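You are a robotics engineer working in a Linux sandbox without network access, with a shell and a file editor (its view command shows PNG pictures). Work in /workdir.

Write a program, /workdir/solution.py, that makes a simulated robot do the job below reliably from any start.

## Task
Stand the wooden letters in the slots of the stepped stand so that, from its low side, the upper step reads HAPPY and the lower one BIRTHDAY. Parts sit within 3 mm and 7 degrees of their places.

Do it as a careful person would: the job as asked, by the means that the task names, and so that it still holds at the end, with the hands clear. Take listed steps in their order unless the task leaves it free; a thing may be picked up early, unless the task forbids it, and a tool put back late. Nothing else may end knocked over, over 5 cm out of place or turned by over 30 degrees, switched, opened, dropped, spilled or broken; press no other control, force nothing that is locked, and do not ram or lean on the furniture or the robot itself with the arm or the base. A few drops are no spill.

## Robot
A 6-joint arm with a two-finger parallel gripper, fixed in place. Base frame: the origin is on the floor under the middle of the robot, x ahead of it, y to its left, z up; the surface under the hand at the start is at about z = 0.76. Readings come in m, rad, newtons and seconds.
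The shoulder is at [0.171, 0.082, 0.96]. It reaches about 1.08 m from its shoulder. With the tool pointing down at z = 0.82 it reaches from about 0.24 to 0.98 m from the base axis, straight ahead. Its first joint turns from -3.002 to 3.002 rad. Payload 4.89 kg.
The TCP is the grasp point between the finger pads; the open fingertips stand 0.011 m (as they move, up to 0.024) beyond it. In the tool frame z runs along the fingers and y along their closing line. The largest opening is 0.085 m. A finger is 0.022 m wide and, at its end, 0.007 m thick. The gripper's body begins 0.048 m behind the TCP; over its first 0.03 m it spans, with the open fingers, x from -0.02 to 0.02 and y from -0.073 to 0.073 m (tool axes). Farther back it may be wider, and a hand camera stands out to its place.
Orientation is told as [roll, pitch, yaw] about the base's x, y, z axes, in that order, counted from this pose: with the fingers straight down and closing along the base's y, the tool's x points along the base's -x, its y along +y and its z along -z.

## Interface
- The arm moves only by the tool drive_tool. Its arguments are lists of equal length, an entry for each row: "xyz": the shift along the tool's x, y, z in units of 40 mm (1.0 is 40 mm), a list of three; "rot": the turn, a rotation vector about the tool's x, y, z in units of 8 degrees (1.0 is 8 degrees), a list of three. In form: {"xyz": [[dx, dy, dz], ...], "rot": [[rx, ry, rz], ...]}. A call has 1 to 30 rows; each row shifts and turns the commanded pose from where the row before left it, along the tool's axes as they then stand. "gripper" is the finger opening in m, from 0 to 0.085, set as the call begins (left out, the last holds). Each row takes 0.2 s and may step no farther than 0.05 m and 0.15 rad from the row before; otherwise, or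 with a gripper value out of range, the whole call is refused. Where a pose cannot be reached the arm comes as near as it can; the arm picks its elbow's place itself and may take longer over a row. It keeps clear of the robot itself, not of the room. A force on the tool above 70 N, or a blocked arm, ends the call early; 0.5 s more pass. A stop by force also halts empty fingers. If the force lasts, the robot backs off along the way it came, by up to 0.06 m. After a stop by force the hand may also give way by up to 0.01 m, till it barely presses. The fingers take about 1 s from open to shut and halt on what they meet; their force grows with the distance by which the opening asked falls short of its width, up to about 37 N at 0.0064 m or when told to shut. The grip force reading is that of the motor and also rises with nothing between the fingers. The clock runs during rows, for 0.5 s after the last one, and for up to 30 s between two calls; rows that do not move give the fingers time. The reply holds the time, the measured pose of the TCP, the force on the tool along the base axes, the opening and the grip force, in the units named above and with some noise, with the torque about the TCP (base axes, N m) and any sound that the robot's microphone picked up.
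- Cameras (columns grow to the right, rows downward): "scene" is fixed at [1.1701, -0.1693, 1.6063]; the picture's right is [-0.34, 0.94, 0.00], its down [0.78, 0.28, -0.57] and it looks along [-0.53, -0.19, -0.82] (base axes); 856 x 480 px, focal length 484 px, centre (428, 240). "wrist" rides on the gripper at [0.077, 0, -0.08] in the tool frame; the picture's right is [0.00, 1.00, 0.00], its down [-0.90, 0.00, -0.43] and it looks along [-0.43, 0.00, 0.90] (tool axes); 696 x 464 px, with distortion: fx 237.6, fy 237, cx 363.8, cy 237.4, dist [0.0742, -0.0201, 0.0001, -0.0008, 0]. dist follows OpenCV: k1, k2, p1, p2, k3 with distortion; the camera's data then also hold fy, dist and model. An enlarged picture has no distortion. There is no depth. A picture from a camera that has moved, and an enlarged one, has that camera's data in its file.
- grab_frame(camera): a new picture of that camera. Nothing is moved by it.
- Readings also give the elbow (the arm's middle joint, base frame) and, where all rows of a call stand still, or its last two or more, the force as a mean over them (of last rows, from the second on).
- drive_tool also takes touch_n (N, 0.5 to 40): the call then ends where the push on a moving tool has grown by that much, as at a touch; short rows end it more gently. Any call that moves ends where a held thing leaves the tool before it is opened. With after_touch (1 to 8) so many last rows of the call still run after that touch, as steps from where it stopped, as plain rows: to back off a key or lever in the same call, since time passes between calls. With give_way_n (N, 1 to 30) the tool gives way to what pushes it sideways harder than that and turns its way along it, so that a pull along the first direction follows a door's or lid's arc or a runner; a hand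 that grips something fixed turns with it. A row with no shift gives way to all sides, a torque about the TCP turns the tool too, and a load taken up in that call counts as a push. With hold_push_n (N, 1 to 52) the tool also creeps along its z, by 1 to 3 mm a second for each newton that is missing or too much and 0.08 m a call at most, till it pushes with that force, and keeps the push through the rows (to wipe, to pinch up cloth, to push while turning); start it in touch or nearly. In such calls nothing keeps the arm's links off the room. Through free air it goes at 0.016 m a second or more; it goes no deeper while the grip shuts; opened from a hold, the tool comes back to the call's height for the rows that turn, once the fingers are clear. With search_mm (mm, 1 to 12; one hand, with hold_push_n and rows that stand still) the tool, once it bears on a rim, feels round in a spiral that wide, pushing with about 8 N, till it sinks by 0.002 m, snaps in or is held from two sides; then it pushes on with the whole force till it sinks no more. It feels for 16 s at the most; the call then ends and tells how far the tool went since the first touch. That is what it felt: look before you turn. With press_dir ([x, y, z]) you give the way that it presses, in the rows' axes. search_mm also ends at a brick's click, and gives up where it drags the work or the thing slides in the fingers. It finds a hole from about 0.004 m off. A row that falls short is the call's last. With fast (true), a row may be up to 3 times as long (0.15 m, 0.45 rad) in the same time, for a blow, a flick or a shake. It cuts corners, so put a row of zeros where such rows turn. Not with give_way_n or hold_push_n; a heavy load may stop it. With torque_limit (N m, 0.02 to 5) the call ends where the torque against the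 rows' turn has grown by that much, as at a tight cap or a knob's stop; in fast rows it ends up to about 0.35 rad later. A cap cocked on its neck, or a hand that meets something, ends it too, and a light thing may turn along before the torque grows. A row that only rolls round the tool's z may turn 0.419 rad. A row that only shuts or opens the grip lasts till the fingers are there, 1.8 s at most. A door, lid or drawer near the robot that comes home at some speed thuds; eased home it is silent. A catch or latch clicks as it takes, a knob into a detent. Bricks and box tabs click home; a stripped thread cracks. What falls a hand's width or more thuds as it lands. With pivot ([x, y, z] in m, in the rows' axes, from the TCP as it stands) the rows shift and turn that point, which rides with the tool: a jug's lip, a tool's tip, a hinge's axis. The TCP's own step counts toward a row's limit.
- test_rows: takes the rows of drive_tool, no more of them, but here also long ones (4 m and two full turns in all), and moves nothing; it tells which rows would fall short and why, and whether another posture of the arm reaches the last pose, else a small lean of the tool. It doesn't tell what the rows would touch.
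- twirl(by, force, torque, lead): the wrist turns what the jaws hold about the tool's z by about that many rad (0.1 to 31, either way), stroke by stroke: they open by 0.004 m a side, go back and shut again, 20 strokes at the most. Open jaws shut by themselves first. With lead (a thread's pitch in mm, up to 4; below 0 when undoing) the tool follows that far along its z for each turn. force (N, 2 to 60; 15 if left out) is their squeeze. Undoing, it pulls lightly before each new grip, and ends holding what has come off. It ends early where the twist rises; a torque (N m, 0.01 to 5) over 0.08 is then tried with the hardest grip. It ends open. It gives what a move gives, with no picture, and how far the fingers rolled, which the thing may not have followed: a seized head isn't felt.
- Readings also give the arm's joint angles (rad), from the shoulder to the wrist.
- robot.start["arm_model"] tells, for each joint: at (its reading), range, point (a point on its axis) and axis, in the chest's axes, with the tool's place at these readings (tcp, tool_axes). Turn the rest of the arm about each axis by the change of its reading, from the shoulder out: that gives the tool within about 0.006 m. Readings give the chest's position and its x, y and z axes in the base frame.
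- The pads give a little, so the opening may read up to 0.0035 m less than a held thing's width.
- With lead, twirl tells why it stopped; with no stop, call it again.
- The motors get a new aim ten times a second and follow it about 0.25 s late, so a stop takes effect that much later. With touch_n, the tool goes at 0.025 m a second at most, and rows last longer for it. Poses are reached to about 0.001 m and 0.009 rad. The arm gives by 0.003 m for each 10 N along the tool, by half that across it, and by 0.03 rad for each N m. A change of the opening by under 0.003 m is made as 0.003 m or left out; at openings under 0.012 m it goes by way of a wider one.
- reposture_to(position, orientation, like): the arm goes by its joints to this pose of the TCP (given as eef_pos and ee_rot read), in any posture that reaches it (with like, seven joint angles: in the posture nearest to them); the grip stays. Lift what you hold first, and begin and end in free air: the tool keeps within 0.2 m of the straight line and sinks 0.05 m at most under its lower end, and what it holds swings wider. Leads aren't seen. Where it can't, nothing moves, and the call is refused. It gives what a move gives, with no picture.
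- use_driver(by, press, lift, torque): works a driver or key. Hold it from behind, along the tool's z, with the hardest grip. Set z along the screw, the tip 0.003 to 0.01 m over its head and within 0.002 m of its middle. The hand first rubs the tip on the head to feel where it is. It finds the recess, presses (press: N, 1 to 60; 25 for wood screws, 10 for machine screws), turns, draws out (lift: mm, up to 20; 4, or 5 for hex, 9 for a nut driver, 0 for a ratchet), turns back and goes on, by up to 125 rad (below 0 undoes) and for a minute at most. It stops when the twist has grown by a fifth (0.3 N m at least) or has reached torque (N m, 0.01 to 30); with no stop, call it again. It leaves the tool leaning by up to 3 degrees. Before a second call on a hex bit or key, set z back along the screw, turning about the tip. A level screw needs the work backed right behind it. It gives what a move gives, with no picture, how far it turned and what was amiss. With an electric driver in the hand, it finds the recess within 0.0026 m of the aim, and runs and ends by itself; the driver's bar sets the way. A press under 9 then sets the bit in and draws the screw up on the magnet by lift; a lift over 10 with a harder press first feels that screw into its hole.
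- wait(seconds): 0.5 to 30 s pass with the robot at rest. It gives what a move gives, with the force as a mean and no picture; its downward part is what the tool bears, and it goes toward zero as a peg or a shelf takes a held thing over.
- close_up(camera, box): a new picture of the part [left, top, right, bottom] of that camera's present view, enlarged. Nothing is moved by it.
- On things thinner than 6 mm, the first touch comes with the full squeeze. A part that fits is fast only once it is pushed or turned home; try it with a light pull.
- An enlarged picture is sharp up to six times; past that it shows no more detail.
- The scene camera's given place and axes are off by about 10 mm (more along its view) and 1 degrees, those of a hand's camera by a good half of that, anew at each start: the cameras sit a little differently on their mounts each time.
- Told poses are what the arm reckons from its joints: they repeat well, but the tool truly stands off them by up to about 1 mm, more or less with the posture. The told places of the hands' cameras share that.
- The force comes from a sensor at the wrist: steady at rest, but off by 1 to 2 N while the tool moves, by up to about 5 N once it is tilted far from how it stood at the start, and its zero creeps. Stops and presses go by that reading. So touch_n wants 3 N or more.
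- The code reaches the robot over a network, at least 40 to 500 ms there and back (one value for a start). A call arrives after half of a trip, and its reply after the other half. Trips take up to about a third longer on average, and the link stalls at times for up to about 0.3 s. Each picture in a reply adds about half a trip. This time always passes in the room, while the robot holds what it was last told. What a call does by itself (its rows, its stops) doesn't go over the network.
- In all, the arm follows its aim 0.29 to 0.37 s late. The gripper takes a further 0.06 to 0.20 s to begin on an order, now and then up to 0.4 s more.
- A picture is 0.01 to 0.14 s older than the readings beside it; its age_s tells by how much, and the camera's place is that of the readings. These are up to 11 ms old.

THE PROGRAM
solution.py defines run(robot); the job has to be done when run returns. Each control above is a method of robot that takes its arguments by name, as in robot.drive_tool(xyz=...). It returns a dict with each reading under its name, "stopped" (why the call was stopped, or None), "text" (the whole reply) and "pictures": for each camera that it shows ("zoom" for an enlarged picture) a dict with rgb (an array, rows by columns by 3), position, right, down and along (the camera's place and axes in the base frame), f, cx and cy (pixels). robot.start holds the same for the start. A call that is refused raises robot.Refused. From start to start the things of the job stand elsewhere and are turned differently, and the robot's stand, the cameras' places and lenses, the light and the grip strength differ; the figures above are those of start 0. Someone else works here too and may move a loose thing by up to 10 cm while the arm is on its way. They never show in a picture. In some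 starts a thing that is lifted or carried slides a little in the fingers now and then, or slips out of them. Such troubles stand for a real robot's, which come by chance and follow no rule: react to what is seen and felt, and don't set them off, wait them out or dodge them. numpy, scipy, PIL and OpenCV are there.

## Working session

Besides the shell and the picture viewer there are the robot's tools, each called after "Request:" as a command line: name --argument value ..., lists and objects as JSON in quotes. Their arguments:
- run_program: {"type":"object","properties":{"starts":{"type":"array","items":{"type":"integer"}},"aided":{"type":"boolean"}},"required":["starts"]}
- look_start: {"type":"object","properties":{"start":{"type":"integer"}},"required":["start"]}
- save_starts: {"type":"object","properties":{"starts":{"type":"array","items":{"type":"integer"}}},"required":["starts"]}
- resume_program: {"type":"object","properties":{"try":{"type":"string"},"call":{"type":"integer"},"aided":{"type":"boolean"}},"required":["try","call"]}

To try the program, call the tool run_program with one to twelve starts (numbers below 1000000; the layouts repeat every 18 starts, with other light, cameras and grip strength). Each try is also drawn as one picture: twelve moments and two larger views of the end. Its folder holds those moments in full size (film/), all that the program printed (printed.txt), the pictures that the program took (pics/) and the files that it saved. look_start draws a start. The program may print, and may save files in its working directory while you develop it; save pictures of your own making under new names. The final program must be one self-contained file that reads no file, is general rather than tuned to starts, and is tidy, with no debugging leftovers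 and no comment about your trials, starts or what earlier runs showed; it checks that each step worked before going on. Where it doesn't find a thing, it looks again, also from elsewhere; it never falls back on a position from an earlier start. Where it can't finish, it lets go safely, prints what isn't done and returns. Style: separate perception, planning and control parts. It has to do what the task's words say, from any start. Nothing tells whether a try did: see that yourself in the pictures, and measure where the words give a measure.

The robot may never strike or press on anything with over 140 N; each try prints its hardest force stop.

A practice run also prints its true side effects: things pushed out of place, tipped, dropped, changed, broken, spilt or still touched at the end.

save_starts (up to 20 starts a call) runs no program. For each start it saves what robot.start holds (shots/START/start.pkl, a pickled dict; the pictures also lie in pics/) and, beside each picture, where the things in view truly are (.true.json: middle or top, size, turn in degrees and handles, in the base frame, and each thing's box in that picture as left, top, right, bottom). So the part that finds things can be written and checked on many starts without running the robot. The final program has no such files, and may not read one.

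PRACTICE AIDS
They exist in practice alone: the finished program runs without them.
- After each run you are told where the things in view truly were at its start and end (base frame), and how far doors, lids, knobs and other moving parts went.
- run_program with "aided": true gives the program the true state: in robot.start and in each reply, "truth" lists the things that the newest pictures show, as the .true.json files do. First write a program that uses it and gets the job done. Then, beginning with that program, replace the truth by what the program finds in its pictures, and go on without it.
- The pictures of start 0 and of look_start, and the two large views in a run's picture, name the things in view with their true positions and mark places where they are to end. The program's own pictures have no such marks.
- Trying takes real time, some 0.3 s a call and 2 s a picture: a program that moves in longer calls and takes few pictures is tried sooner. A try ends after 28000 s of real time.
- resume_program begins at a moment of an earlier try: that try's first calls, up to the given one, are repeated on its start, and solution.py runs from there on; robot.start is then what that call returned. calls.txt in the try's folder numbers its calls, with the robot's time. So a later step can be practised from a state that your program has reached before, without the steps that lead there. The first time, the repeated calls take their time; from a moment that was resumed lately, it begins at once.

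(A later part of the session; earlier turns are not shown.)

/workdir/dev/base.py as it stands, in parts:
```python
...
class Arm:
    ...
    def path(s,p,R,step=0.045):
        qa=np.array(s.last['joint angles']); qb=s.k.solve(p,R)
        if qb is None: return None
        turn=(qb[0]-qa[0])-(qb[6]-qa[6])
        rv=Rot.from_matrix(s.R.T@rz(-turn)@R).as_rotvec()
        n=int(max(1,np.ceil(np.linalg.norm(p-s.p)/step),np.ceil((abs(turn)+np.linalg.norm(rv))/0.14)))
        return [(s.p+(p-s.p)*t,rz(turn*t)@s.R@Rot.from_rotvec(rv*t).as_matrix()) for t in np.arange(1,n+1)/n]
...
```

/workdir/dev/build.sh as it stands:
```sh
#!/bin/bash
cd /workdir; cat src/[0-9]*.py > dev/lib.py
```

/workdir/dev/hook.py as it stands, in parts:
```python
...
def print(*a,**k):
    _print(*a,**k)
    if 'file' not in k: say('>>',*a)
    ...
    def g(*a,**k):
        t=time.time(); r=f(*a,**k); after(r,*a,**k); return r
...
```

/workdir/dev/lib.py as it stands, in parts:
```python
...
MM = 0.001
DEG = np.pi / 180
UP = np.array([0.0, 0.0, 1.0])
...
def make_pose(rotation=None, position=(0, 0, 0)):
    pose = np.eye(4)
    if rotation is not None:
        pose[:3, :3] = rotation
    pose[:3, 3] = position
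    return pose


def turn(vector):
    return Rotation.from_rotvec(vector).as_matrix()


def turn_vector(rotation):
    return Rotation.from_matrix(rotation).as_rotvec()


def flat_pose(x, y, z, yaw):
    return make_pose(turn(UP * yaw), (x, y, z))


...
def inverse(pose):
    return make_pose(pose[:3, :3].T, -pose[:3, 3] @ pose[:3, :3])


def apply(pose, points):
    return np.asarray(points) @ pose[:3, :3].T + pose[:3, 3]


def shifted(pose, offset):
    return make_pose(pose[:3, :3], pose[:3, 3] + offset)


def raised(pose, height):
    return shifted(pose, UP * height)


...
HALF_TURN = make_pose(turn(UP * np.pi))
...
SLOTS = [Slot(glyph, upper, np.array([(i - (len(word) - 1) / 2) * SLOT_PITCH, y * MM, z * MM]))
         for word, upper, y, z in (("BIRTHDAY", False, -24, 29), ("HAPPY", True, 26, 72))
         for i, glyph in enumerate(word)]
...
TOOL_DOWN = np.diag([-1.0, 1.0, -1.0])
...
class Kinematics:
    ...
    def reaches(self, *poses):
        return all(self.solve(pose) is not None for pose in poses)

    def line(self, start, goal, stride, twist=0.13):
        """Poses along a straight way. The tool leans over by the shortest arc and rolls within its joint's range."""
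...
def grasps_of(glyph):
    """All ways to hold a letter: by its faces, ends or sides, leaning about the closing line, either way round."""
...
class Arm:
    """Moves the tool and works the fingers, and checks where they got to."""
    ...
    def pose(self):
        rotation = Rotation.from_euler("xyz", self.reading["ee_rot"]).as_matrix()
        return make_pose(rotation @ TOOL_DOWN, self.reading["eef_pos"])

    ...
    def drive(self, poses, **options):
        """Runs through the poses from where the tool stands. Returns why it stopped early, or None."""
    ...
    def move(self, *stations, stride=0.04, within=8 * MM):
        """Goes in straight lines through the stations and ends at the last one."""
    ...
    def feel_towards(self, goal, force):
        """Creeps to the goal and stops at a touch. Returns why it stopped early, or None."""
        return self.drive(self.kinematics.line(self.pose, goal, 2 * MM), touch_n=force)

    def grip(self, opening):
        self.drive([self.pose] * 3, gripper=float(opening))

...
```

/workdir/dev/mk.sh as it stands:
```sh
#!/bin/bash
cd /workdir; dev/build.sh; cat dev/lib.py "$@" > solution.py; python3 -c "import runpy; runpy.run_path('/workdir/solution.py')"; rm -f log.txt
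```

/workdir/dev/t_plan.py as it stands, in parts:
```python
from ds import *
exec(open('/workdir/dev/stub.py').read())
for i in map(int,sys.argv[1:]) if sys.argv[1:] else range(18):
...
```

```bash
cd /workdir && ls runs/010_start29/pics | grep png | sed -n '1,70p' | tr '\n' ' '; grep -c close_up runs/010_start29/calls.txt
```

```text
000_scene.png 000_wrist.png 002_zoom.png 003_zoom.png 004_zoom.png 007_zoom.png 008_zoom.png 009_zoom.png 011_zoom.png 012_zoom.png 013_zoom.png 016_zoom.png 017_zoom.png 018_zoom.png 020_zoom.png 021_zoom.png 022_zoom.png 025_zoom.png 026_zoom.png 027_zoom.png 029_zoom.png 030_zoom.png 031_zoom.png 034_zoom.png 035_zoom.png 036_zoom.png 039_zoom.png 042_zoom.png 044_zoom.png 050_zoom.png 051_zoom.png 056_zoom.png 062_zoom.png 063_zoom.png 066_zoom.png 067_zoom.png 070_zoom.png 071_zoom.png 073_zoom.png 074_zoom.png 078_zoom.png 079_zoom.png 084_zoom.png 087_zoom.png 088_zoom.png 092_zoom.png 093_zoom.png 099_zoom.png 1001_zoom.png 1002_zoom.png 1007_zoom.png 1011_zoom.png 1012_zoom.png 1019_zoom.png 1020_zoom.png 1022_zoom.png 1023_zoom.png 1026_zoom.png 1027_zoom.png 1029_zoom.png 1030_zoom.png 1034_zoom.png 1035_zoom.png 1039_zoom.png 103_zoom.png 1041_zoom.png 1042_zoom.png 1046_zoom.png 1047_zoom.png 104_zoom.png 573
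```

```bash
cd /workdir && cat > dev/rp.py <<'E'
import glob,re,json,cv2,numpy as np
def pictures(run):
    """call number -> picture file"""
    d=glob.glob(f'/workdir/runs/{run}*')[0]
    calls=[int(l.split()[0]) for l in open(d+'/calls.txt') if 'close_up' in l or 'grab_frame' in l]
    files=sorted((f for f in glob.glob(d+'/pics/*.png') if not f.split('/')[-1].startswith('000_')),key=lambda f:int(f.split('/')[-1].split('_')[0]))
    return dict(zip(calls,files))
def load(f):
    p=json.load(open(f[:-4]+'.json')); p['rgb']=cv2.imread(f)[...,::-1].copy(); return p
E
cat > dev/mont.py <<'E'
import sys,cv2,numpy as np,glob
sys.path.append('/workdir/dev'); from rp import *
P=pictures(sys.argv[1]); ids=sys.argv[2].split(','); cols=int(sys.argv[3]) if len(sys.argv)>3 else 3
w=int(sys.argv[4]) if len(sys.argv)>4 else 464
ims=[]
for i in ids:
    im=cv2.imread(P[int(i)]); im=cv2.resize(im,(w,w*2//3),interpolation=cv2.INTER_AREA); cv2.putText(im,i,(4,18),0,0.6,(255,255,255),2); ims.append(im)
while len(ims)%cols: ims.append(ims[0]*0)
cv2.imwrite('view/m.png',np.vstack([np.hstack(ims[i:i+cols]) for i in range(0,len(ims),cols)]))
E
python3 dev/mont.py 010 110,116,118,119,126,127 3
```

```text
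(no output)
```

View /workdir/view/m.png

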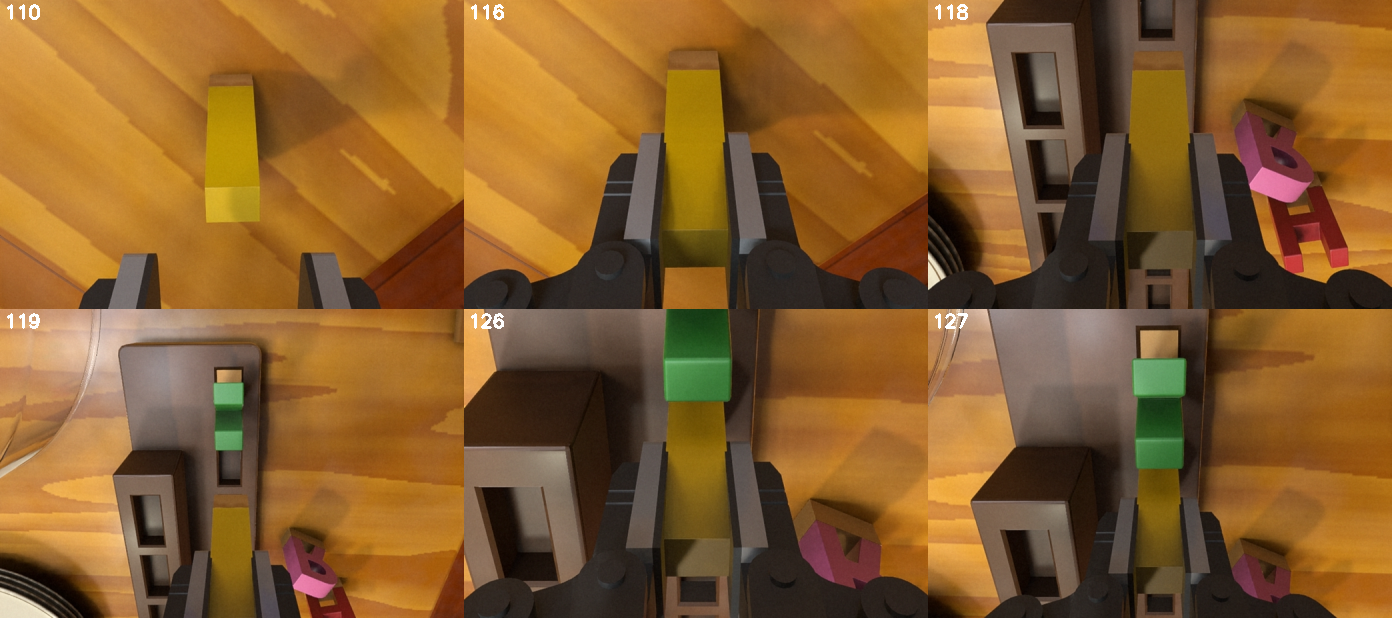

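```bash
cd /workdir && ls runs; wc -l dev/exp*.py; cat dev/exp2.py | head -70; for d in runs/00[5-9]*; do echo == $d; wc -l $d/printed.txt; done
```

```text
002_start0
003_start0
004_start0
005_start0
005_start1
005_start2
005_start3
005_start4
005_start5
005_start6
005_start7
005_start8
006_start10
006_start11
006_start12
006_start13
006_start14
006_start15
006_start16
006_start17
006_start9
007_start0
008_start0
009_start18
009_start20
009_start21
009_start26
009_start29
009_start34
010_start29
  31 dev/exp1.py
  34 dev/exp2.py
  50 dev/exp3.py
 115 total
import pickle
def run(robot):
    arm=Arm(robot); out=[]
    T=robot.start['truth']; st=[t for t in T if 'stand' in t['name']][0]
    S=flat_pose(*st['centre'][:2],0.76,st['yaw']*DEG)
    def shot(tag,box):
        r=robot.close_up(camera='wrist',box=box); out.append(dict(tag=tag,pic=r['pictures']['zoom'],pose=arm.pose,truth=r['truth'],opening=arm.opening))
        return r['truth']
    t=[t for t in T if 'purple' in t['name']][0]
    L=flat_pose(*t['centre'][:2],0.76,t['yaw']*DEG)
    G=make_pose(TOOL_DOWN,(0,0,0.033+fingertip_reach(0.015)))
    if not arm.kinematics.reaches(L@G): L=L@HALF_TURN
    arm.grip(0.03); arm.move(raised(L@G,0.15)); arm.move(raised(L@G,0.05),within=0.0005); shot('pre',[277,170,451,286])
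    arm.move(L@G,stride=0.015,within=0.0005); shot('open',[277,200,451,316])
    arm.grip(0); shot('closed',[277,200,451,316]); shot('closedwide',[0,0,696,464])
    arm.move(raised(L@G,0.15)); shot('up',[277,200,451,316])
    seat=SLOTS[3].seat(S)
    if not arm.kinematics.reaches(seat@G): seat=seat@HALF_TURN
    arm.move(raised(seat@G,0.13)); arm.move(raised(seat@G,0.02),within=0.0005); shot('low',[277,200,451,316]); shot('lowwide',[0,0,696,464])
    for mode in ('t12','give','search'):
      for dx,dy in [(1,0),(-1,0),(2,0),(-2,0),(0,1),(0,-1),(0,0)]:
        P=seat@make_pose(position=(dx*MM,dy*MM,0))@G
        arm.move(raised(P,0.016),within=0.0003); f0=np.array(arm.reading['force']); c0=arm.reading['clock']
        if mode=='t12': stop=arm.feel_towards(raised(P,-0.001),14)
        if mode=='give': stop=arm.drive(arm.kinematics.line(arm.pose,raised(P,-0.001),0.001),touch_n=10,give_way_n=1.5)
        if mode=='search':
            arm.feel_towards(raised(P,-0.001),4); stop=arm.drive([arm.pose]*3,hold_push_n=8,search_mm=3); stop=arm.reading['text'].split('\n')[-1]
        e=apply(inverse(seat@G),arm.pose[:3,3])*1000
        tr=shot(('ins',mode,dx,dy),[190,140,538,372]); s=[t for t in tr if 'stand' in t['name']][0]; l=[t for t in tr if 'purple' in t['name']][0]
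        print(mode,dx,dy,np.round(e,1),np.round((arm.reading['force']-f0)@seat[:3,:3],1),round(arm.reading['clock']-c0),stop and stop[:(150 if mode=='search' else 20)],l['centre'][2],l.get('tilt'),np.round(apply(inverse(S),s['centre'])*1000,1)[:2])
        last=arm.pose
        arm.move(raised(arm.pose,0.022))
    arm.feel_towards(raised(last,-0.004),6); arm.grip(0.024); arm.move(raised(arm.pose,0.08),stride=0.015); tr=shot('done',[190,100,538,332]); print([t for t in tr if 'purple' in t['name']])
    pickle.dump(out,open('data.pkl','wb'))
== runs/005_start0
0 runs/005_start0/printed.txt
== runs/005_start1
25 runs/005_start1/printed.txt
== runs/005_start2
0 runs/005_start2/printed.txt
== runs/005_start3
0 runs/005_start3/printed.txt
== runs/005_start4
0 runs/005_start4/printed.txt
== runs/005_start5
0 runs/005_start5/printed.txt
== runs/005_start6
0 runs/005_start6/printed.txt
== runs/005_start7
0 runs/005_start7/printed.txt
== runs/005_start8
0 runs/005_start8/printed.txt
== runs/006_start10
0 runs/006_start10/printed.txt
== runs/006_start11
0 runs/006_start11/printed.txt
== runs/006_start12
0 runs/006_start12/printed.txt
== runs/006_start13
0 runs/006_start13/printed.txt
== runs/006_start14
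0 runs/006_start14/printed.txt
== runs/006_start15
0 runs/006_start15/printed.txt
== runs/006_start16
0 runs/006_start16/printed.txt
== runs/006_start17
0 runs/006_start17/printed.txt
== runs/006_start9
0 runs/006_start9/printed.txt
== runs/007_start0
56 runs/007_start0/printed.txt
== runs/008_start0
22 runs/008_start0/printed.txt
== runs/009_start18
0 runs/009_start18/printed.txt
== runs/009_start20
9 runs/009_start20/printed.txt
== runs/009_start21
0 runs/009_start21/printed.txt
== runs/009_start26
9 runs/009_start26/printed.txt
== runs/009_start29
9 runs/009_start29/printed.txt
== runs/009_start34
9 runs/009_start34/printed.txt
```

```bash
cd /workdir && cut -c1-130 runs/007_start0/printed.txt | head -40; cut -c1-170 runs/008_start0/printed.txt
```

```text
{'name': 'stepped letter stand', 'centre': [0.717, -0.424, 0.796], 'size': [0.372, 0.088, 0.072], 'yaw': -134.0, 'tilt': 0, 'foot_
{'name': 'purple wooden letter', 'centre': [0.575, -0.44, 0.791], 'size': [0.035, 0.015, 0.062], 'yaw': -74.0, 'tilt': 0, 'foot_to
clock: 17.3
eef_pos: [0.5751, -0.4403, 0.8174]
ee_rot: [-0.004, -0.002, -1.291]
force: [0.0, 0.4, 0.5]
mean force: [-0.09, 0.4, 0.56]
ft_torque: [-0.05, 0.01, -0.01]
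grip_width: 0.0148
finger_force: 36.8
joint angles: [-0.906, 0.644, 0.0, 1.588, 2.231, 1.574, 0.386]
elbow: [0.2232, -0.1961, 1.3001]
joints allow a turn about the tool's z of: [2.618, -3.316]
chest position: [-0.0001, -0.0001, 0.9603]
chest axes: [[1.0, 0.0, 0.0], [0.0, 1.0, 0.0], [0.0, 0.0, 1.0]]
0 0 [-0.4  0.2  1.1] [ 0.4 -0.   1.2] stopped in row 12: the force o [-0.3 -0.4 30. ] 0 [-0.  0.]
clock: 36.4
eef_pos: [0.7149, -0.3919, 0.8343]
ee_rot: [-0.002, -0.002, -2.339]
force: [-0.4, -0.3, 1.3]
ft_torque: [0.01, -0.09, 0.0]
grip_width: 0.0148
finger_force: 36.8
joint angles: [-0.716, 0.796, 0.0, 1.253, 2.047, 1.573, 1.623]
elbow: [0.2939, -0.194, 1.2569]
joints allow a turn about the tool's z of: [1.396, -4.538]
chest position: [-0.0001, -0.0001, 0.9603]
chest axes: [[1.0, 0.0, 0.0], [0.0, 1.0, 0.0], [0.0, 0.0, 1.0]]
stopped in row 12: the force on the tool changed by as much as was asked; the commanded pose now lies on the row's line, as far al
1 0 [-0.9 -0.5 -8.6] [-0.3 -0.7 -0.2] stopped in row 7: the force on [ 0.3 -1.1 39. ] 0 [-0.  0.]
-1 0 [ 0.3  0.1 -9. ] [1.  0.3 0.9] stopped in row 7: the force on [-1.   0.4 40. ] 0 [-0.  0.]
2 0 [-1.1 -0.4 -8.8] [-0.2  0.2  1.1] stopped in row 7: the force on [ 1.1 -0.4 40. ] 0 [-0.  0.]
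-2 0 [  2.5  -0.4 -11. ] [-0.5  0.1  0.7] stopped in row 6: the force on [-3.2 -0.3 42. ] 0 [-0.  0.]
3 0 [-2.3 -0.1 -9.8] [-2.2  0.9  1.5] stopped in row 7: the force on [ 1.1 -0.4 41. ] 0 [-0.  0.]
-3 0 [  3.3   0.1 -10.8] [0.3 0.3 1. ] stopped in row 6: the force on [-3.9  0.4 42. ] 0 [-0.  0.]
0 1 [ 0.3  0.6 -8.6] [-0.2 -1.1  0.7] stopped in row 7: the force on [-1.   0.4 40. ] 0 [-0.  0.]
0 -1 [-0.  -0.3  1.1] [0.1 0.1 0.9] stopped in row 11: the force o [-0.3 -0.4 30. ] 0 [-0.  0.]
0 2 [  0.1   2.  -10.1] [ 0.2 -0.6  0.9] stopped in row 7: the force on [-1.   1.8 41. ] 0 [-0.  0.]
0 -2 [ 0.2 -1.6 -8. ] [ 0.7  2.  -0.8] stopped in row 7: the force on [-0.4 -1.8 39. ] 0 [-0.  -1.4]
0 3 [ -0.4   3.2 -10.9] [-0.3  0.5  1.4] stopped in row 6: the force on [-0.3  2.5 42. ] 0 [-0.  -1.4]
t12 1 0 [-1.   0.4  1. ] [-2.8 -0.2  1.2] 3 None 0.808 0 [-0.  0.]
t12 -1 0 [-0.   0.1 -8.9] [2.5 1.2 1.6] 2 stopped in row 9: th 0.818 0 [-0.  0.]
t12 2 0 [-1.3  0.7  1.2] [-0.4 -0.4  1.2] 3 None 0.808 0 [-0.  0.]
t12 -2 0 [  1.6  -0.1 -10.8] [0.1 0.4 0.6] 2 stopped in row 8: th 0.82 0 [-0.  0.]
t12 0 1 [-0.1  0.9 -9. ] [-0.2 -1.1  0.8] 3 stopped in row 9: th 0.818 0 [-0.  0.]
t12 0 -1 [-0.2 -0.4  0.8] [1.  2.2 2.3] 3 None 0.808 0 [-0.  0.]
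t12 0 0 [ 0.1 -0.7  0. ] [0.3 0.1 0.8] 3 None 0.809 0 [-0.  -1.4]
give 1 0 [-0.9 -0.2  1.1] [-0.4 -0.2  3.1] 4 None 0.808 0 [-0.  -1.4]
give -1 0 [ 0.3 -0.2 -9. ] [-0.2 -0.8  1.9] 4 stopped in row 15: t 0.818 0 [-0.  -1.4]
give 2 0 [-1.2 -0.1 -8.7] [-0.4 -0.2  0.7] 3 stopped in row 14: t 0.818 0 [-0.  -1.4]
give -2 0 [ 0.6 -0.  -9.2] [-0.  -0.1  0.6] 3 stopped in row 14: t 0.818 0 [-0.  -1.4]
give 0 1 [ 0.1  0.4 -9.3] [ 0.5 -0.4  1.8] 3 stopped in row 13: t 0.818 0 [-0.  -1.4]
give 0 -1 [-0.2 -0.7 -8.1] [-0.1 -0.1 -0.7] 3 stopped in row 14: t 0.817 0 [-0.  -1.4]
give 0 0 [-0.2 -0.2 -8.6] [0.3 0.1 1.1] 4 stopped in row 16: t 0.818 0 [-0.  -1.4]
search 1 0 [-0.9 -0.4  1.1] [-0.4 -0.3  0.7] 6 stopped in row 3: it sank and bears again, or is held from two sides; the commanded pose is now the measured one 0.808 0 [-
search -1 0 [-0.1 -0.6  1.5] [-0.8  0.4  1.6] 6 stopped in row 3: it sank and bears again, or is held from two sides; the commanded pose is now the measured one 0.808 0 [
search 2 0 [-1.1 -0.3  1.4] [ 0.5 -0.5  0.8] 10 stopped in row 3: it sank and bears again, or is held from two sides; the commanded pose is now the measured one 0.808 0 [
search -2 0 [-0.1 -0.7  1.6] [-0.7  0.   1.8] 6 stopped in row 3: it sank and bears again, or is held from two sides; the commanded pose is now the measured one 0.808 0 [
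search 0 1 [-0.4 -0.1  1.5] [ 0.1 -0.6  1. ] 6 stopped in row 3: it sank and bears again, or is held from two sides; the commanded pose is now the measured one 0.808 0 [ 
search 0 -1 [-0.3 -0.3  1.4] [0.1 0.5 1. ] 11 stopped in row 3: it sank and bears again, or is held from two sides; the commanded pose is now the measured one 0.808 1 [ 0
search 0 0 [-0.5 -0.1  1.7] [0.4 0.1 0.9] 5 stopped in row 3: it sank and bears again, or is held from two sides; the commanded pose is now the measured one 0.808 0 [-0. 
[{'name': 'purple wooden letter', 'centre': [0.715, -0.391, 0.808], 'size': [0.035, 0.015, 0.062], 'yaw': -134.0, 'tilt': 0, 'foot_top_z': [0.777, 0.838]}]
```

```bash
cd /workdir && cat > dev/exp4.py <<'E'
def run(robot):
    arm=Arm(robot); cmd=[arm.pose]
    def err(goal): 
        d=(arm.pose[:3,3]-goal[:3,3])*1000; r=turn_vector(arm.pose[:3,:3]@goal[:3,:3].T)/DEG
        return ' '.join(f'{v:5.1f}' for v in d)+' |'+' '.join(f'{v:5.2f}' for v in r)
    def go(poses,**k):
        steps=[inverse(a)@b for a,b in zip([cmd[0]]+poses,poses)]
        arm.reading=robot.drive_tool(xyz=[(r[:3,3]/0.04).tolist() for r in steps],rot=[(turn_vector(r[:3,:3])/(8*DEG)).tolist() for r in steps],**k); cmd[0]=poses[-1]
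    K=arm.kinematics
    for x,y,yaw in [(0.55,-0.2,0.5),(0.75,-0.4,-1.5),(0.9,0.0,0.8),(0.6,0.1,-0.6)]:
        G=make_pose(turn(UP*yaw)@TOOL_DOWN,(x,y,1.06))
        P=K.line(cmd[0],G,0.04); go(P+[G]*2); print('arrive',err(G))
        go([G]); print(' still ',err(G))
        go([G]*3); print(' still ',err(G))
        H=raised(G,-0.045); c=arm.reading['clock']; go(K.line(G,H,0.004),touch_n=5); print(' down  ',err(H),round(arm.reading['clock']-c,1))
        go([H]*2); print(' still ',err(H))
        for i in range(3):
            go([H@inverse(arm.pose)@cmd[0]]*2); print(' fix   ',err(H))
        off=inverse(H)@cmd[0]; L=raised(H,-0.011); c=arm.reading['clock']; go(K.line(cmd[0],L@off,0.002),touch_n=5); print(' last  ',err(L),round(arm.reading['clock']-c,1))
        go([cmd[0]]*2); print(' still ',err(L))
    print(arm.reading['text'])
E
dev/mk.sh dev/exp4.py
```

```text
(no output)
```

Request:
run_program --starts '[29]' --aided true

```text
start 29: the program ran to its end; ended at 68 s after 40 calls; force stops 0; side effects: none; picture: runs/011_start29/film.png
truly, at the start (base frame, m): stepped letter stand middle [0.706, -0.217, 0.796], turned -133.0 degrees; red wooden letter middle [0.643, -0.12, 0.791], turned -31.0 degrees; yellow wooden letter middle [0.74, 0.018, 0.791], turned 89.0 degrees; blue wooden letter middle [0.436, -0.245, 0.791], turned -122.0 degrees; blue wooden letter middle [0.501, -0.353, 0.791], turned 8.0 degrees; green wooden letter middle [1.041, -0.056, 0.791], turned -107.0 degrees; orange wooden letter middle [0.411, -0.363, 0.791], turned -79.0 degrees; teal wooden letter middle [0.89, -0.005, 0.791], turned -42.0 degrees; pink wooden letter middle [0.626, -0.175, 0.791], turned 111.0 degrees; purple wooden letter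 middle [0.561, -0.401, 0.791], turned 16.0 degrees; red wooden letter middle [0.977, -0.011, 0.791], turned -140.0 degrees; white wooden letter middle [0.464, -0.418, 0.791], turned 2.0 degrees; yellow wooden letter middle [0.885, 0.082, 0.791], turned -115.0 degrees; green wooden letter middle [0.543, -0.106, 0.791], turned 12.0 degrees
truly, at the end (base frame, m): stepped letter stand middle [0.706, -0.217, 0.796], turned -133.0 degrees; red wooden letter middle [0.643, -0.12, 0.791], turned -31.0 degrees; yellow wooden letter middle [0.74, 0.018, 0.791], turned 89.0 degrees; blue wooden letter middle [0.436, -0.245, 0.791], turned -122.0 degrees; blue wooden letter middle [0.501, -0.353, 0.791], turned 8.0 degrees; green wooden letter middle [1.041, -0.056, 0.791], turned -107.0 degrees; orange wooden letter middle [0.411, -0.363, 0.791], turned -79.0 degrees; teal wooden letter middle [0.89, -0.005, 0.791], turned -42.0 degrees; pink wooden letter middle [0.626, -0.175, 0.791], turned 111.0 degrees; purple wooden letter middle [0.561, -0.401, 0.791], turned 16.0 degrees; red wooden letter middle [0.977, -0.011, 0.791], turned -140.0 degrees; white wooden letter middle [0.464, -0.418, 0.791], turned 2.0 degrees; yellow wooden letter middle [0.885, 0.082, 0.791], turned -115.0 degrees; green wooden letter middle [0.543, -0.106, 0.791], turned 12.0 degrees
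arrive  -0.9  -0.2   0.0 | 0.05 -0.10  0.06
 still   -0.8   0.0   0.1 | 0.05 -0.10  0.06
 still   -0.8   0.0   0.0 | 0.05 -0.10  0.06
 down    -0.4  -0.1   0.2 | 0.05 -0.10  0.06 3.1
 still   -0.4  -0.1   0.4 | 0.05 -0.10  0.06
 fix     -0.5  -0.1   0.4 | 0.05 -0.10  0.06
 fix      0.6  -0.2  -0.6 | 0.05 -0.10  0.06
 fix     -0.2   0.8   0.5 | 0.12  0.39 -0.46
 last    -0.3   0.9   0.2 | 0.12  0.39 -0.46 1.9
 still   -0.3   0.9   0.2 | 0.12  0.39 -0.46
arrive  -1.0  -0.3   0.2 | 0.22  0.13 -0.29
 still   -1.0  -0.3   0.3 | 0.16  0.13 -0.17
 still   -1.0  -0.3   0.3 | 0.16  0.13 -0.17
 down    -1.0  -0.5   1.0 | 0.16  0.13 -0.17 3.1
 still   -1.1  -0.5   1.1 | 0.16  0.13 -0.17
 fix      0.4   0.8  -0.4 |-0.27 -0.25  0.23
 fix     -0.2  -0.5  -0.3 | 0.16  0.13 -0.17
 fix     -0.2  -0.5  -0.4 | 0.16  0.13 -0.17
 last     0.0  -0.4   0.2 | 0.16  0.13 -0.17 2.0
 still    0.0  -0.4   0.2 | 0.16  0.13 -0.17
arrive  -0.2  -0.1  -0.2 | 0.00 -0.16 -0.23
 still   -0.2  -0.2  -0.1 | 0.00 -0.16 -0.23
 still   -0.2  -0.2  -0.1 | 0.00 -0.16 -0.23
 down    -0.1  -0.4   0.8 | 0.00 -0.16 -0.23 3.2
 still   -0.1  -0.4   0.8 | 0.00 -0.16 -0.23
 fix     -0.1  -0.1  -0.2 | 0.00 -0.16  0.29
 fix      0.0  -0.1  -0.3 | 0.07  0.49 -0.23
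 fix      0.8  -0.3  -0.0 | 0.00 -0.16 -0.23
 last     0.7  -0.5   0.3 | 0.00 -0.16 -0.23 2.0
 still    0.6  -0.4   0.3 | 0.00 -0.16 -0.23
arrive   0.8   0.6   0.3 |-0.04 -0.25 -0.34
 still    0.9   0.5   0.3 |-0.00 -0.21 -0.23
 still    0.9   0.5   0.3 |-0.00 -0.21 -0.23
 down     1.1   0.9   1.0 |-0.00 -0.21 -0.23 3.2
 still    1.0   0.9   1.2 |-0.00 -0.21 -0.23
 fix     -0.1  -0.2  -0.8 | 0.00  0.21  0.29
 fix      0.1   0.0   0.3 |-0.03  0.16 -0.23
 fix      0.1   0.1   0.3 |-0.02 -0.33 -0.23
 last    -0.1  -0.1  -0.0 |-0.12 -0.27 -0.23 2.0
 still   -0.1  -0.1   0.2 |-0.12 -0.27 -0.23
clock: 68.4
eef_pos: [0.5999, 0.0999, 1.0042]
ee_rot: [0.001, -0.005, -0.604]
force: [0.0, 0.5, 0.7]
mean force: [0.12, 0.68, 0.49]
ft_torque: [-0.09, 0.0, 0.01]
grip_width: 0.0853
finger_force: 0.0
joint angles: [-0.063, 0.148, 0.0, 1.773, 1.927, 1.571, 0.541]
elbow: [0.1231, 0.003, 1.38]
joints allow a turn about the tool's z of: [2.443, -3.491]
chest position: [-0.0, -0.0, 0.9601]
chest axes: [[1.0, 0.0, 0.0], [0.0, 1.0, 0.0], [0.0, 0.0, 1.0]]
```

```bash
cd /workdir && cat > dev/exp4.py <<'E'
def run(robot):
    arm=Arm(robot)
    def err(goal): 
        d=(arm.pose[:3,3]-goal[:3,3])*1000; r=turn_vector(arm.pose[:3,:3]@goal[:3,:3].T)/DEG
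        return ' '.join(f'{v:5.1f}' for v in d)+' |'+' '.join(f'{v:5.2f}' for v in r)
    K=arm.kinematics
    for n,(x,y,yaw) in enumerate([(0.55,-0.2,0.5),(0.75,-0.4,-1.5),(0.9,0.0,0.8),(0.6,0.1,-0.6),(0.7,-0.5,0.3),(0.8,-0.1,-1.0)]):
        G=make_pose(turn(UP*yaw)@TOOL_DOWN,(x,y,1.06))
        arm.drive(K.line(arm.pose,G,0.04)+[G]*2); print('arrive',err(G))
        H=raised(G,-0.045); arm.drive(K.line(arm.pose,H,0.005),touch_n=5); print(' down  ',err(H))
        for i in range(3):
            E=make_pose(turn(np.ones(3)*1.2*DEG*(n%2))@H[:3,:3],H[:3,3]+2.4*MM)
            arm.drive([E,E,H,H]); print(' fix   ',err(H))
        here=arm.pose; L=raised(H,-0.008); arm.drive(K.line(here,raised(here,-0.008),0.002),touch_n=5); print(' last  ',err(L))
E
dev/mk.sh dev/exp4.py
```

```text
(no output)
```

Request:
run_program --starts '[29]' --aided true

```text
start 29: the program ran to its end; ended at 78 s after 36 calls; force stops 0; side effects: none; picture: runs/012_start29/film.png
truly, at the start (base frame, m): stepped letter stand middle [0.706, -0.217, 0.796], turned -133.0 degrees; red wooden letter middle [0.643, -0.12, 0.791], turned -31.0 degrees; yellow wooden letter middle [0.74, 0.018, 0.791], turned 89.0 degrees; blue wooden letter middle [0.436, -0.245, 0.791], turned -122.0 degrees; blue wooden letter middle [0.501, -0.353, 0.791], turned 8.0 degrees; green wooden letter middle [1.041, -0.056, 0.791], turned -107.0 degrees; orange wooden letter middle [0.411, -0.363, 0.791], turned -79.0 degrees; teal wooden letter middle [0.89, -0.005, 0.791], turned -42.0 degrees; pink wooden letter middle [0.626, -0.175, 0.791], turned 111.0 degrees; purple wooden letter middle [0.561, -0.401, 0.791], turned 16.0 degrees; red wooden letter middle [0.977,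 -0.011, 0.791], turned -140.0 degrees; white wooden letter middle [0.464, -0.418, 0.791], turned 2.0 degrees; yellow wooden letter middle [0.885, 0.082, 0.791], turned -115.0 degrees; green wooden letter middle [0.543, -0.106, 0.791], turned 12.0 degrees
truly, at the end (base frame, m): stepped letter stand middle [0.706, -0.217, 0.796], turned -133.0 degrees; red wooden letter middle [0.643, -0.12, 0.791], turned -31.0 degrees; yellow wooden letter middle [0.74, 0.018, 0.791], turned 89.0 degrees; blue wooden letter middle [0.436, -0.245, 0.791], turned -122.0 degrees; blue wooden letter middle [0.501, -0.353, 0.791], turned 8.0 degrees; green wooden letter middle [1.041, -0.056, 0.791], turned -107.0 degrees; orange wooden letter middle [0.411, -0.363, 0.791], turned -79.0 degrees; teal wooden letter middle [0.89, -0.005, 0.791], turned -42.0 degrees; pink wooden letter middle [0.626, -0.175, 0.791], turned 111.0 degrees; purple wooden letter middle [0.561, -0.401, 0.791], turned 16.0 degrees; red wooden letter middle [0.977, -0.011, 0.791], turned -140.0 degrees; white wooden letter middle [0.464, -0.418, 0.791], turned 2.0 degrees; yellow wooden letter middle [0.885, 0.082, 0.791], turned -115.0 degrees; green wooden letter middle [0.543, -0.106, 0.791], turned 12.0 degrees; side plate middle [0.919, -0.297, 0.789], turned -70.0 degrees; side plate middle [0.92, -0.297, 0.782], turned -43.0 degrees
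arrive  -0.8  -0.1  -0.2 |-0.15 -0.08 -0.06
 down     0.7   0.5  -0.0 | 0.23 -0.07  0.06
 fix     -0.7   0.4  -0.1 |-0.20 -0.11  0.06
 fix      0.4  -0.8   0.2 | 0.19  0.37 -0.06
 fix     -0.4   0.5  -0.0 | 0.24 -0.20 -0.06
 last    -0.5   0.5   0.2 | 0.18 -0.10 -0.06
arrive   0.4   0.7   0.3 |-0.00  0.06  0.23
 down     0.4  -0.5   0.8 |-0.12  0.11 -0.29
 fix     -0.5  -0.4  -0.2 |-0.23 -0.02  0.11
 fix      0.2   0.3  -0.3 | 0.41 -0.14  0.17
 fix      0.1   0.4   0.2 |-0.23 -0.02 -0.06
 last     0.5   0.2   0.5 |-0.23 -0.02 -0.06
arrive   0.8  -0.9  -1.3 |-0.28 -0.13 -0.06
 down     0.2   0.2   0.3 | 0.29 -0.12 -0.11
 fix      0.4  -0.6   0.6 |-0.13  0.28 -0.06
 fix      0.2   0.6  -0.7 |-0.16 -0.16 -0.06
 fix     -0.7  -0.3   0.5 | 0.40  0.17  0.00
 last    -0.8  -0.5   0.6 | 0.36  0.21  0.00
arrive  -0.2  -0.2  -1.8 |-0.07 -0.30  0.29
 down    -0.1  -0.3  -0.2 |-0.04  0.24 -0.23
 fix      0.0   0.7   0.8 |-0.23 -0.33  0.17
 fix      0.1  -0.6  -0.7 | 0.30  0.14 -0.12
 fix      0.2   0.3   0.3 |-0.14  0.30 -0.06
 last     0.4   0.3  -0.0 |-0.14  0.30 -0.06
arrive   0.3  -0.2   0.6 |-0.13 -0.16  0.23
 down     0.5  -0.2  -0.3 |-0.08 -0.14 -0.29
 fix      0.6  -0.3  -0.0 | 0.36 -0.19  0.23
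 fix     -0.5  -0.1  -0.0 |-0.01  0.42  0.23
 fix      0.7   0.1   0.3 |-0.08 -0.14 -0.29
 last     0.3   0.1   0.5 |-0.08 -0.14 -0.29
arrive  -0.5   0.4  -0.9 | 0.06 -0.10  0.00
 down    -0.1  -0.5   0.6 | 0.06 -0.10  0.00
 fix      0.3  -0.2  -0.2 |-0.06  0.30  0.11
 fix      0.1   0.1   0.1 |-0.19 -0.12  0.11
 fix     -0.1   0.4   0.6 | 0.22 -0.13 -0.52
 last     0.0   0.4   0.5 | 0.22 -0.13 -0.52
```

```bash
cd /workdir && cat > dev/exp5.py <<'E'
def run(robot):
    arm=Arm(robot); K=arm.kinematics
    T=robot.start['truth']; st=[t for t in T if 'stand' in t['name']][0]
    S=flat_pose(*st['centre'][:2],0.76,st['yaw']*DEG)
    t=[t for t in T if 'purple' in t['name']][0]
    L0=flat_pose(*t['centre'][:2],0.76,t['yaw']*DEG)
    gs=[g for g in grasps_of('T') if g.by_faces and abs(g.cost-30*DEG)<1e-6]
    L,G,seat=[(L,g.tool,s) for L in (L0,L0@HALF_TURN) for g in gs for s in (SLOTS[3].seat(S),SLOTS[3].seat(S)@HALF_TURN) if K.reaches(L@g.tool,s@g.tool,raised(L@g.tool,0.15)) and (L@g.tool)[2,0]>0][0]
    arm.grip(0.03); arm.move(raised(L@G,0.15)); arm.move(raised(L@G,0.05),within=0.001); arm.feel_towards(L@G,5)
    arm.grip(0); G=inverse(L)@arm.pose; G[1,3]=0
    arm.move(raised(L@G,0.15)); arm.move(raised(seat@G,0.13)); arm.move(raised(seat@G,0.02))
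    ring=np.array([(1,0,0),(1,1,0),(0,1,0),(-1,1,0),(-1,0,0),(-1,-1,0),(0,-1,0),(1,-1,0),(1,0,0),(0,0,0)])*MM
    def e(): return np.round(apply(inverse(seat),(arm.pose@inverse(G))[:3,3])*1000,1)
    S0=S
    for mode in ('wiggle','hold','search'):
      for dx,dy in [(1.5,0),(-1.5,0),(0,1.5),(0,-1.5),(1,1),(-1,-1)]:
        P=seat@make_pose(position=(dx*MM,dy*MM,0))@G
        arm.move(raised(P,0.016),within=0.0008); c0=arm.reading['clock']
        arm.feel_towards(raised(arm.pose,-0.018),5); e0=e(); log=[]
        down=(-UP@arm.pose[:3,:3]).tolist()
        if e0[2]>3:
            if mode=='wiggle':
                for k in (1,2):
                    here=raised(arm.pose,-0.002); arm.drive([here]+[shifted(here,r*k) for r in ring]); log.append((e()[2],np.round(arm.reading['force'],1).tolist()))
                    arm.feel_towards(raised(arm.pose,-0.012),5)
                    if e()[2]<3: break
            if mode=='hold':
                for k in (1,2):
                    here=arm.pose; arm.drive([here]+[shifted(here,r*k) for r in ring],hold_push_n=5,press_dir=down); log.append((e(),np.round(arm.reading['force'],1).tolist()))
                    arm.feel_towards(raised(arm.pose,-0.012),5)
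                    if e()[2]<3: break
            if mode=='search': arm.drive([arm.pose]*3,hold_push_n=8,search_mm=2,press_dir=down)
        e1=e(); c1=arm.reading['clock']
        arm.move(raised(arm.pose,0.022-e1[2]*MM))
        tr=robot.close_up(camera='wrist',box=[0,0,696,464])['truth']; s=[t for t in tr if 'stand' in t['name']][0]; l=[t for t in tr if 'purple' in t['name']][0]
        S=flat_pose(*s['centre'][:2],0.76,s['yaw']*DEG); seat=S@inverse(S0)@seat; S0=S
        print(mode,dx,dy,e0,e1,round(c1-c0),log,l.get('tilt'),s['centre'][:2],s['yaw'])
E
dev/mk.sh dev/exp5.py
```

```text
(no output)
```

Request:
run_program --starts '[0]' --aided true

```text
start 0: the program ran to its end; ended at 264 s after 123 calls; force stops 0; side effects: sign t9 is still touched; picture: runs/013_start0/film.png
truly, at the start (base frame, m): stepped letter stand middle [0.717, -0.424, 0.796], turned -134.0 degrees; red wooden letter middle [0.379, -0.603, 0.791], turned 168.0 degrees; yellow wooden letter middle [0.74, -0.227, 0.791], turned -51.0 degrees; blue wooden letter middle [0.464, -0.575, 0.791], turned 44.0 degrees; blue wooden letter middle [0.513, -0.407, 0.791], turned -26.0 degrees; green wooden letter middle [0.977, -0.204, 0.791], turned 40.0 degrees; orange wooden letter middle [0.504, -0.524, 0.791], turned -147.0 degrees; teal wooden letter middle [0.826, -0.208, 0.791], turned -152.0 degrees; pink wooden letter middle [0.686, -0.247, 0.791], turned 23.0 degrees; purple wooden letter middle [0.575, -0.44, 0.791], turned -74.0 degrees; red wooden letter middle [0.841, -0.134, 0.791], turned -114.0 degrees; white wooden letter middle [0.459, -0.639, 0.791], turned -93.0 degrees; yellow wooden letter middle [0.683, -0.334, 0.791], turned -70.0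 degrees; green wooden letter middle [0.618, -0.289, 0.791], turned 128.0 degrees
truly, at the end (base frame, m): stepped letter stand middle [0.711, -0.417, 0.796], turned -133.0 degrees; red wooden letter middle [0.379, -0.603, 0.791], turned 168.0 degrees; yellow wooden letter middle [0.74, -0.227, 0.791], turned -51.0 degrees; blue wooden letter middle [0.464, -0.575, 0.791], turned 44.0 degrees; blue wooden letter middle [0.513, -0.407, 0.791], turned -26.0 degrees; green wooden letter middle [0.977, -0.204, 0.791], turned 40.0 degrees; orange wooden letter middle [0.504, -0.524, 0.791], turned -147.0 degrees; teal wooden letter middle [0.826, -0.208, 0.791], turned -152.0 degrees; pink wooden letter middle [0.686, -0.247, 0.791], turned 23.0 degrees; purple wooden letter middle [0.708, -0.382, 0.826], turned -133.0 degrees; red wooden letter middle [0.841, -0.134, 0.791], turned -114.0 degrees; white wooden letter middle [0.459, -0.639, 0.791], turned -93.0 degrees; yellow wooden letter middle [0.683, -0.334, 0.791], turned -70.0 degrees; green wooden letter middle [0.618, -0.289, 0.791], turned 128.0 degrees; side plate middle [0.919, -0.509, 0.789], turned -70.0 degrees; side plate middle [0.92, -0.509, 0.782], turned -43.0 degrees
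wiggle 1.5 0 [ 0.7  0.4 10.5] [ 1.2 -0.1  0.3] 12 [(np.float64(10.2), [1.4, 2.6, 3.8]), (np.float64(8.0), [-0.5, 2.1, -1.1])] 0 [0.716, -0.424] -134.0
wiggle -1.5 0 [-1.1  0.6 10.8] [-0.5  0.2  0.2] 12 [(np.float64(10.5), [-2.3, -2.0, 5.0]), (np.float64(7.7), [-1.9, -2.1, 0.7])] 0 [0.716, -0.424] -134.0
wiggle 0 1.5 [ 0.2  1.  10.4] [-0.2  0.7  0.4] 7 [(np.float64(8.5), [-1.6, 3.6, 1.3])] 0 [0.716, -0.424] -134.0
wiggle 0 -1.5 [-0.2 -0.2  9.9] [-0.5 -0.5  0.3] 7 [(np.float64(8.2), [0.3, 0.6, -0.4])] 0 [0.716, -0.423] -134.0
wiggle 1 1 [0.8 0.8 0.2] [0.8 0.8 0.2] 3 [] 0 [0.716, -0.423] -134.0
wiggle -1 -1 [-0.1 -0.3 10.3] [-0.2 -0.2  2.5] 11 [(np.float64(10.2), [-0.5, -1.7, 3.8]), (np.float64(7.3), [0.2, -2.9, -0.8])] 0 [0.715, -0.423] -134.0
hold 1.5 0 [ 0.7  0.5 11. ] [ 0.6 -0.1 -0.1] 11 [(array([ 0.3,  0.6, 10.2]), [2.3, 1.6, 3.1]), (array([0.7, 0.1, 2.9]), [2.4, 2.6, -0.9])] 0 [0.714, -0.423] -134.0
hold -1.5 0 [-0.6  0.2 10.2] [-0.4  0.   0.3] 7 [(array([-0.3,  0.5, 10.1]), [-3.0, -2.6, 6.1])] 0 [0.714, -0.422] -134.0
hold 0 1.5 [0.1 1.3 0.2] [0.1 1.3 0.2] 3 [] 0 [0.714, -0.422] -134.0
hold 0 -1.5 [-0.1 -2.4 12.1] [0.  0.  0.3] 11 [(array([ 0. , -0.6, 10.8]), [3.9, -1.9, 3.6]), (array([-0. , -0.1,  7.3]), [3.7, -2.6, 1.1])] 1 [0.714, -0.422] -134.0
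hold 1 1 [ 1.2  1.2 11.1] [0.6 0.2 0.2] 7 [(array([0.6, 0. , 6.8]), [-2.0, 2.9, 0.6])] 0 [0.714, -0.422] -134.0
hold -1 -1 [-0.3 -0.6 10.3] [ 0.2 -0.1  0.2] 7 [(array([-0.2, -0. ,  5.4]), [0.6, -2.5, 1.1])] 0 [0.714, -0.422] -134.0
search 1.5 0 [ 0.8  0.2 10.2] [ 0.9  0.2 -0.1] 6 [] 0 [0.713, -0.422] -134.0
search -1.5 0 [-0.8  0.2 10.1] [-0.6 -1.5  0.1] 20 [] 0 [0.712, -0.42] -133.0
search 0 1.5 [ 0.6  1.5 10. ] [0.2 1.5 0. ] 6 [] 0 [0.712, -0.42] -133.0
search 0 -1.5 [ 0.3  0.1 10.2] [-0.5  0.5  0. ] 5 [] 0 [0.712, -0.42] -133.0
search 1 1 [0.8 1.  9.6] [-0.3 -0.1 -0. ] 20 [] 0 [0.712, -0.419] -133.0
search -1 -1 [-1.1 -0.7  9.5] [-1.  -0.6 -0.3] 21 [] 1 [0.711, -0.417] -133.0
```

```bash
cd /workdir && awk '$2>1320 && $2<1416 && /close_up/ {printf "%s@%s ",$1,$2}' runs/010_start29/calls.txt; ids=$(awk '$2>1326 && $2<1416 && /close_up/ {printf "%s,",$1}' runs/010_start29/calls.txt | cut -d, -f2,3,4,6,8,13); python3 dev/mont.py 010 $ids 3
```

```text
615@1327.1 616@1327.5 620@1336.8 622@1341.9 623@1342.6 630@1360.2 631@1360.8 636@1367.6 639@1384.9 640@1385.4 646@1393.2 650@1415.0 Traceback (most recent call last):
  File "/workdir/dev/mont.py", line 7, in <module>
    im=cv2.imread(P[int(i)]); im=cv2.resize(im,(w,w*2//3),interpolation=cv2.INTER_AREA); cv2.putText(im,i,(4,18),0,0.6,(255,255,255),2); ims.append(im)
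                    ~~~^^^
ValueError: invalid literal for int() with base 10: ''
```

View /workdir/view/m.png

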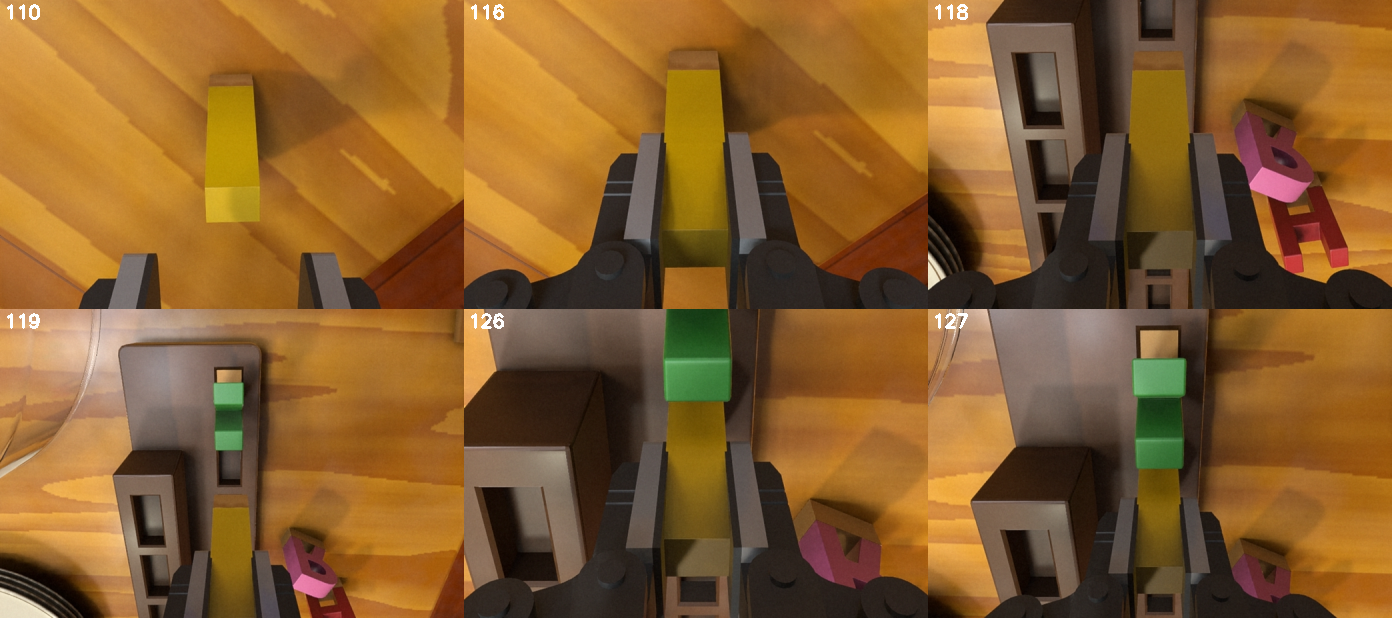

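```bash
cd /workdir && python3 dev/mont.py 010 616,620,622,630,636,650 3 400
```

```text
(no output)
```

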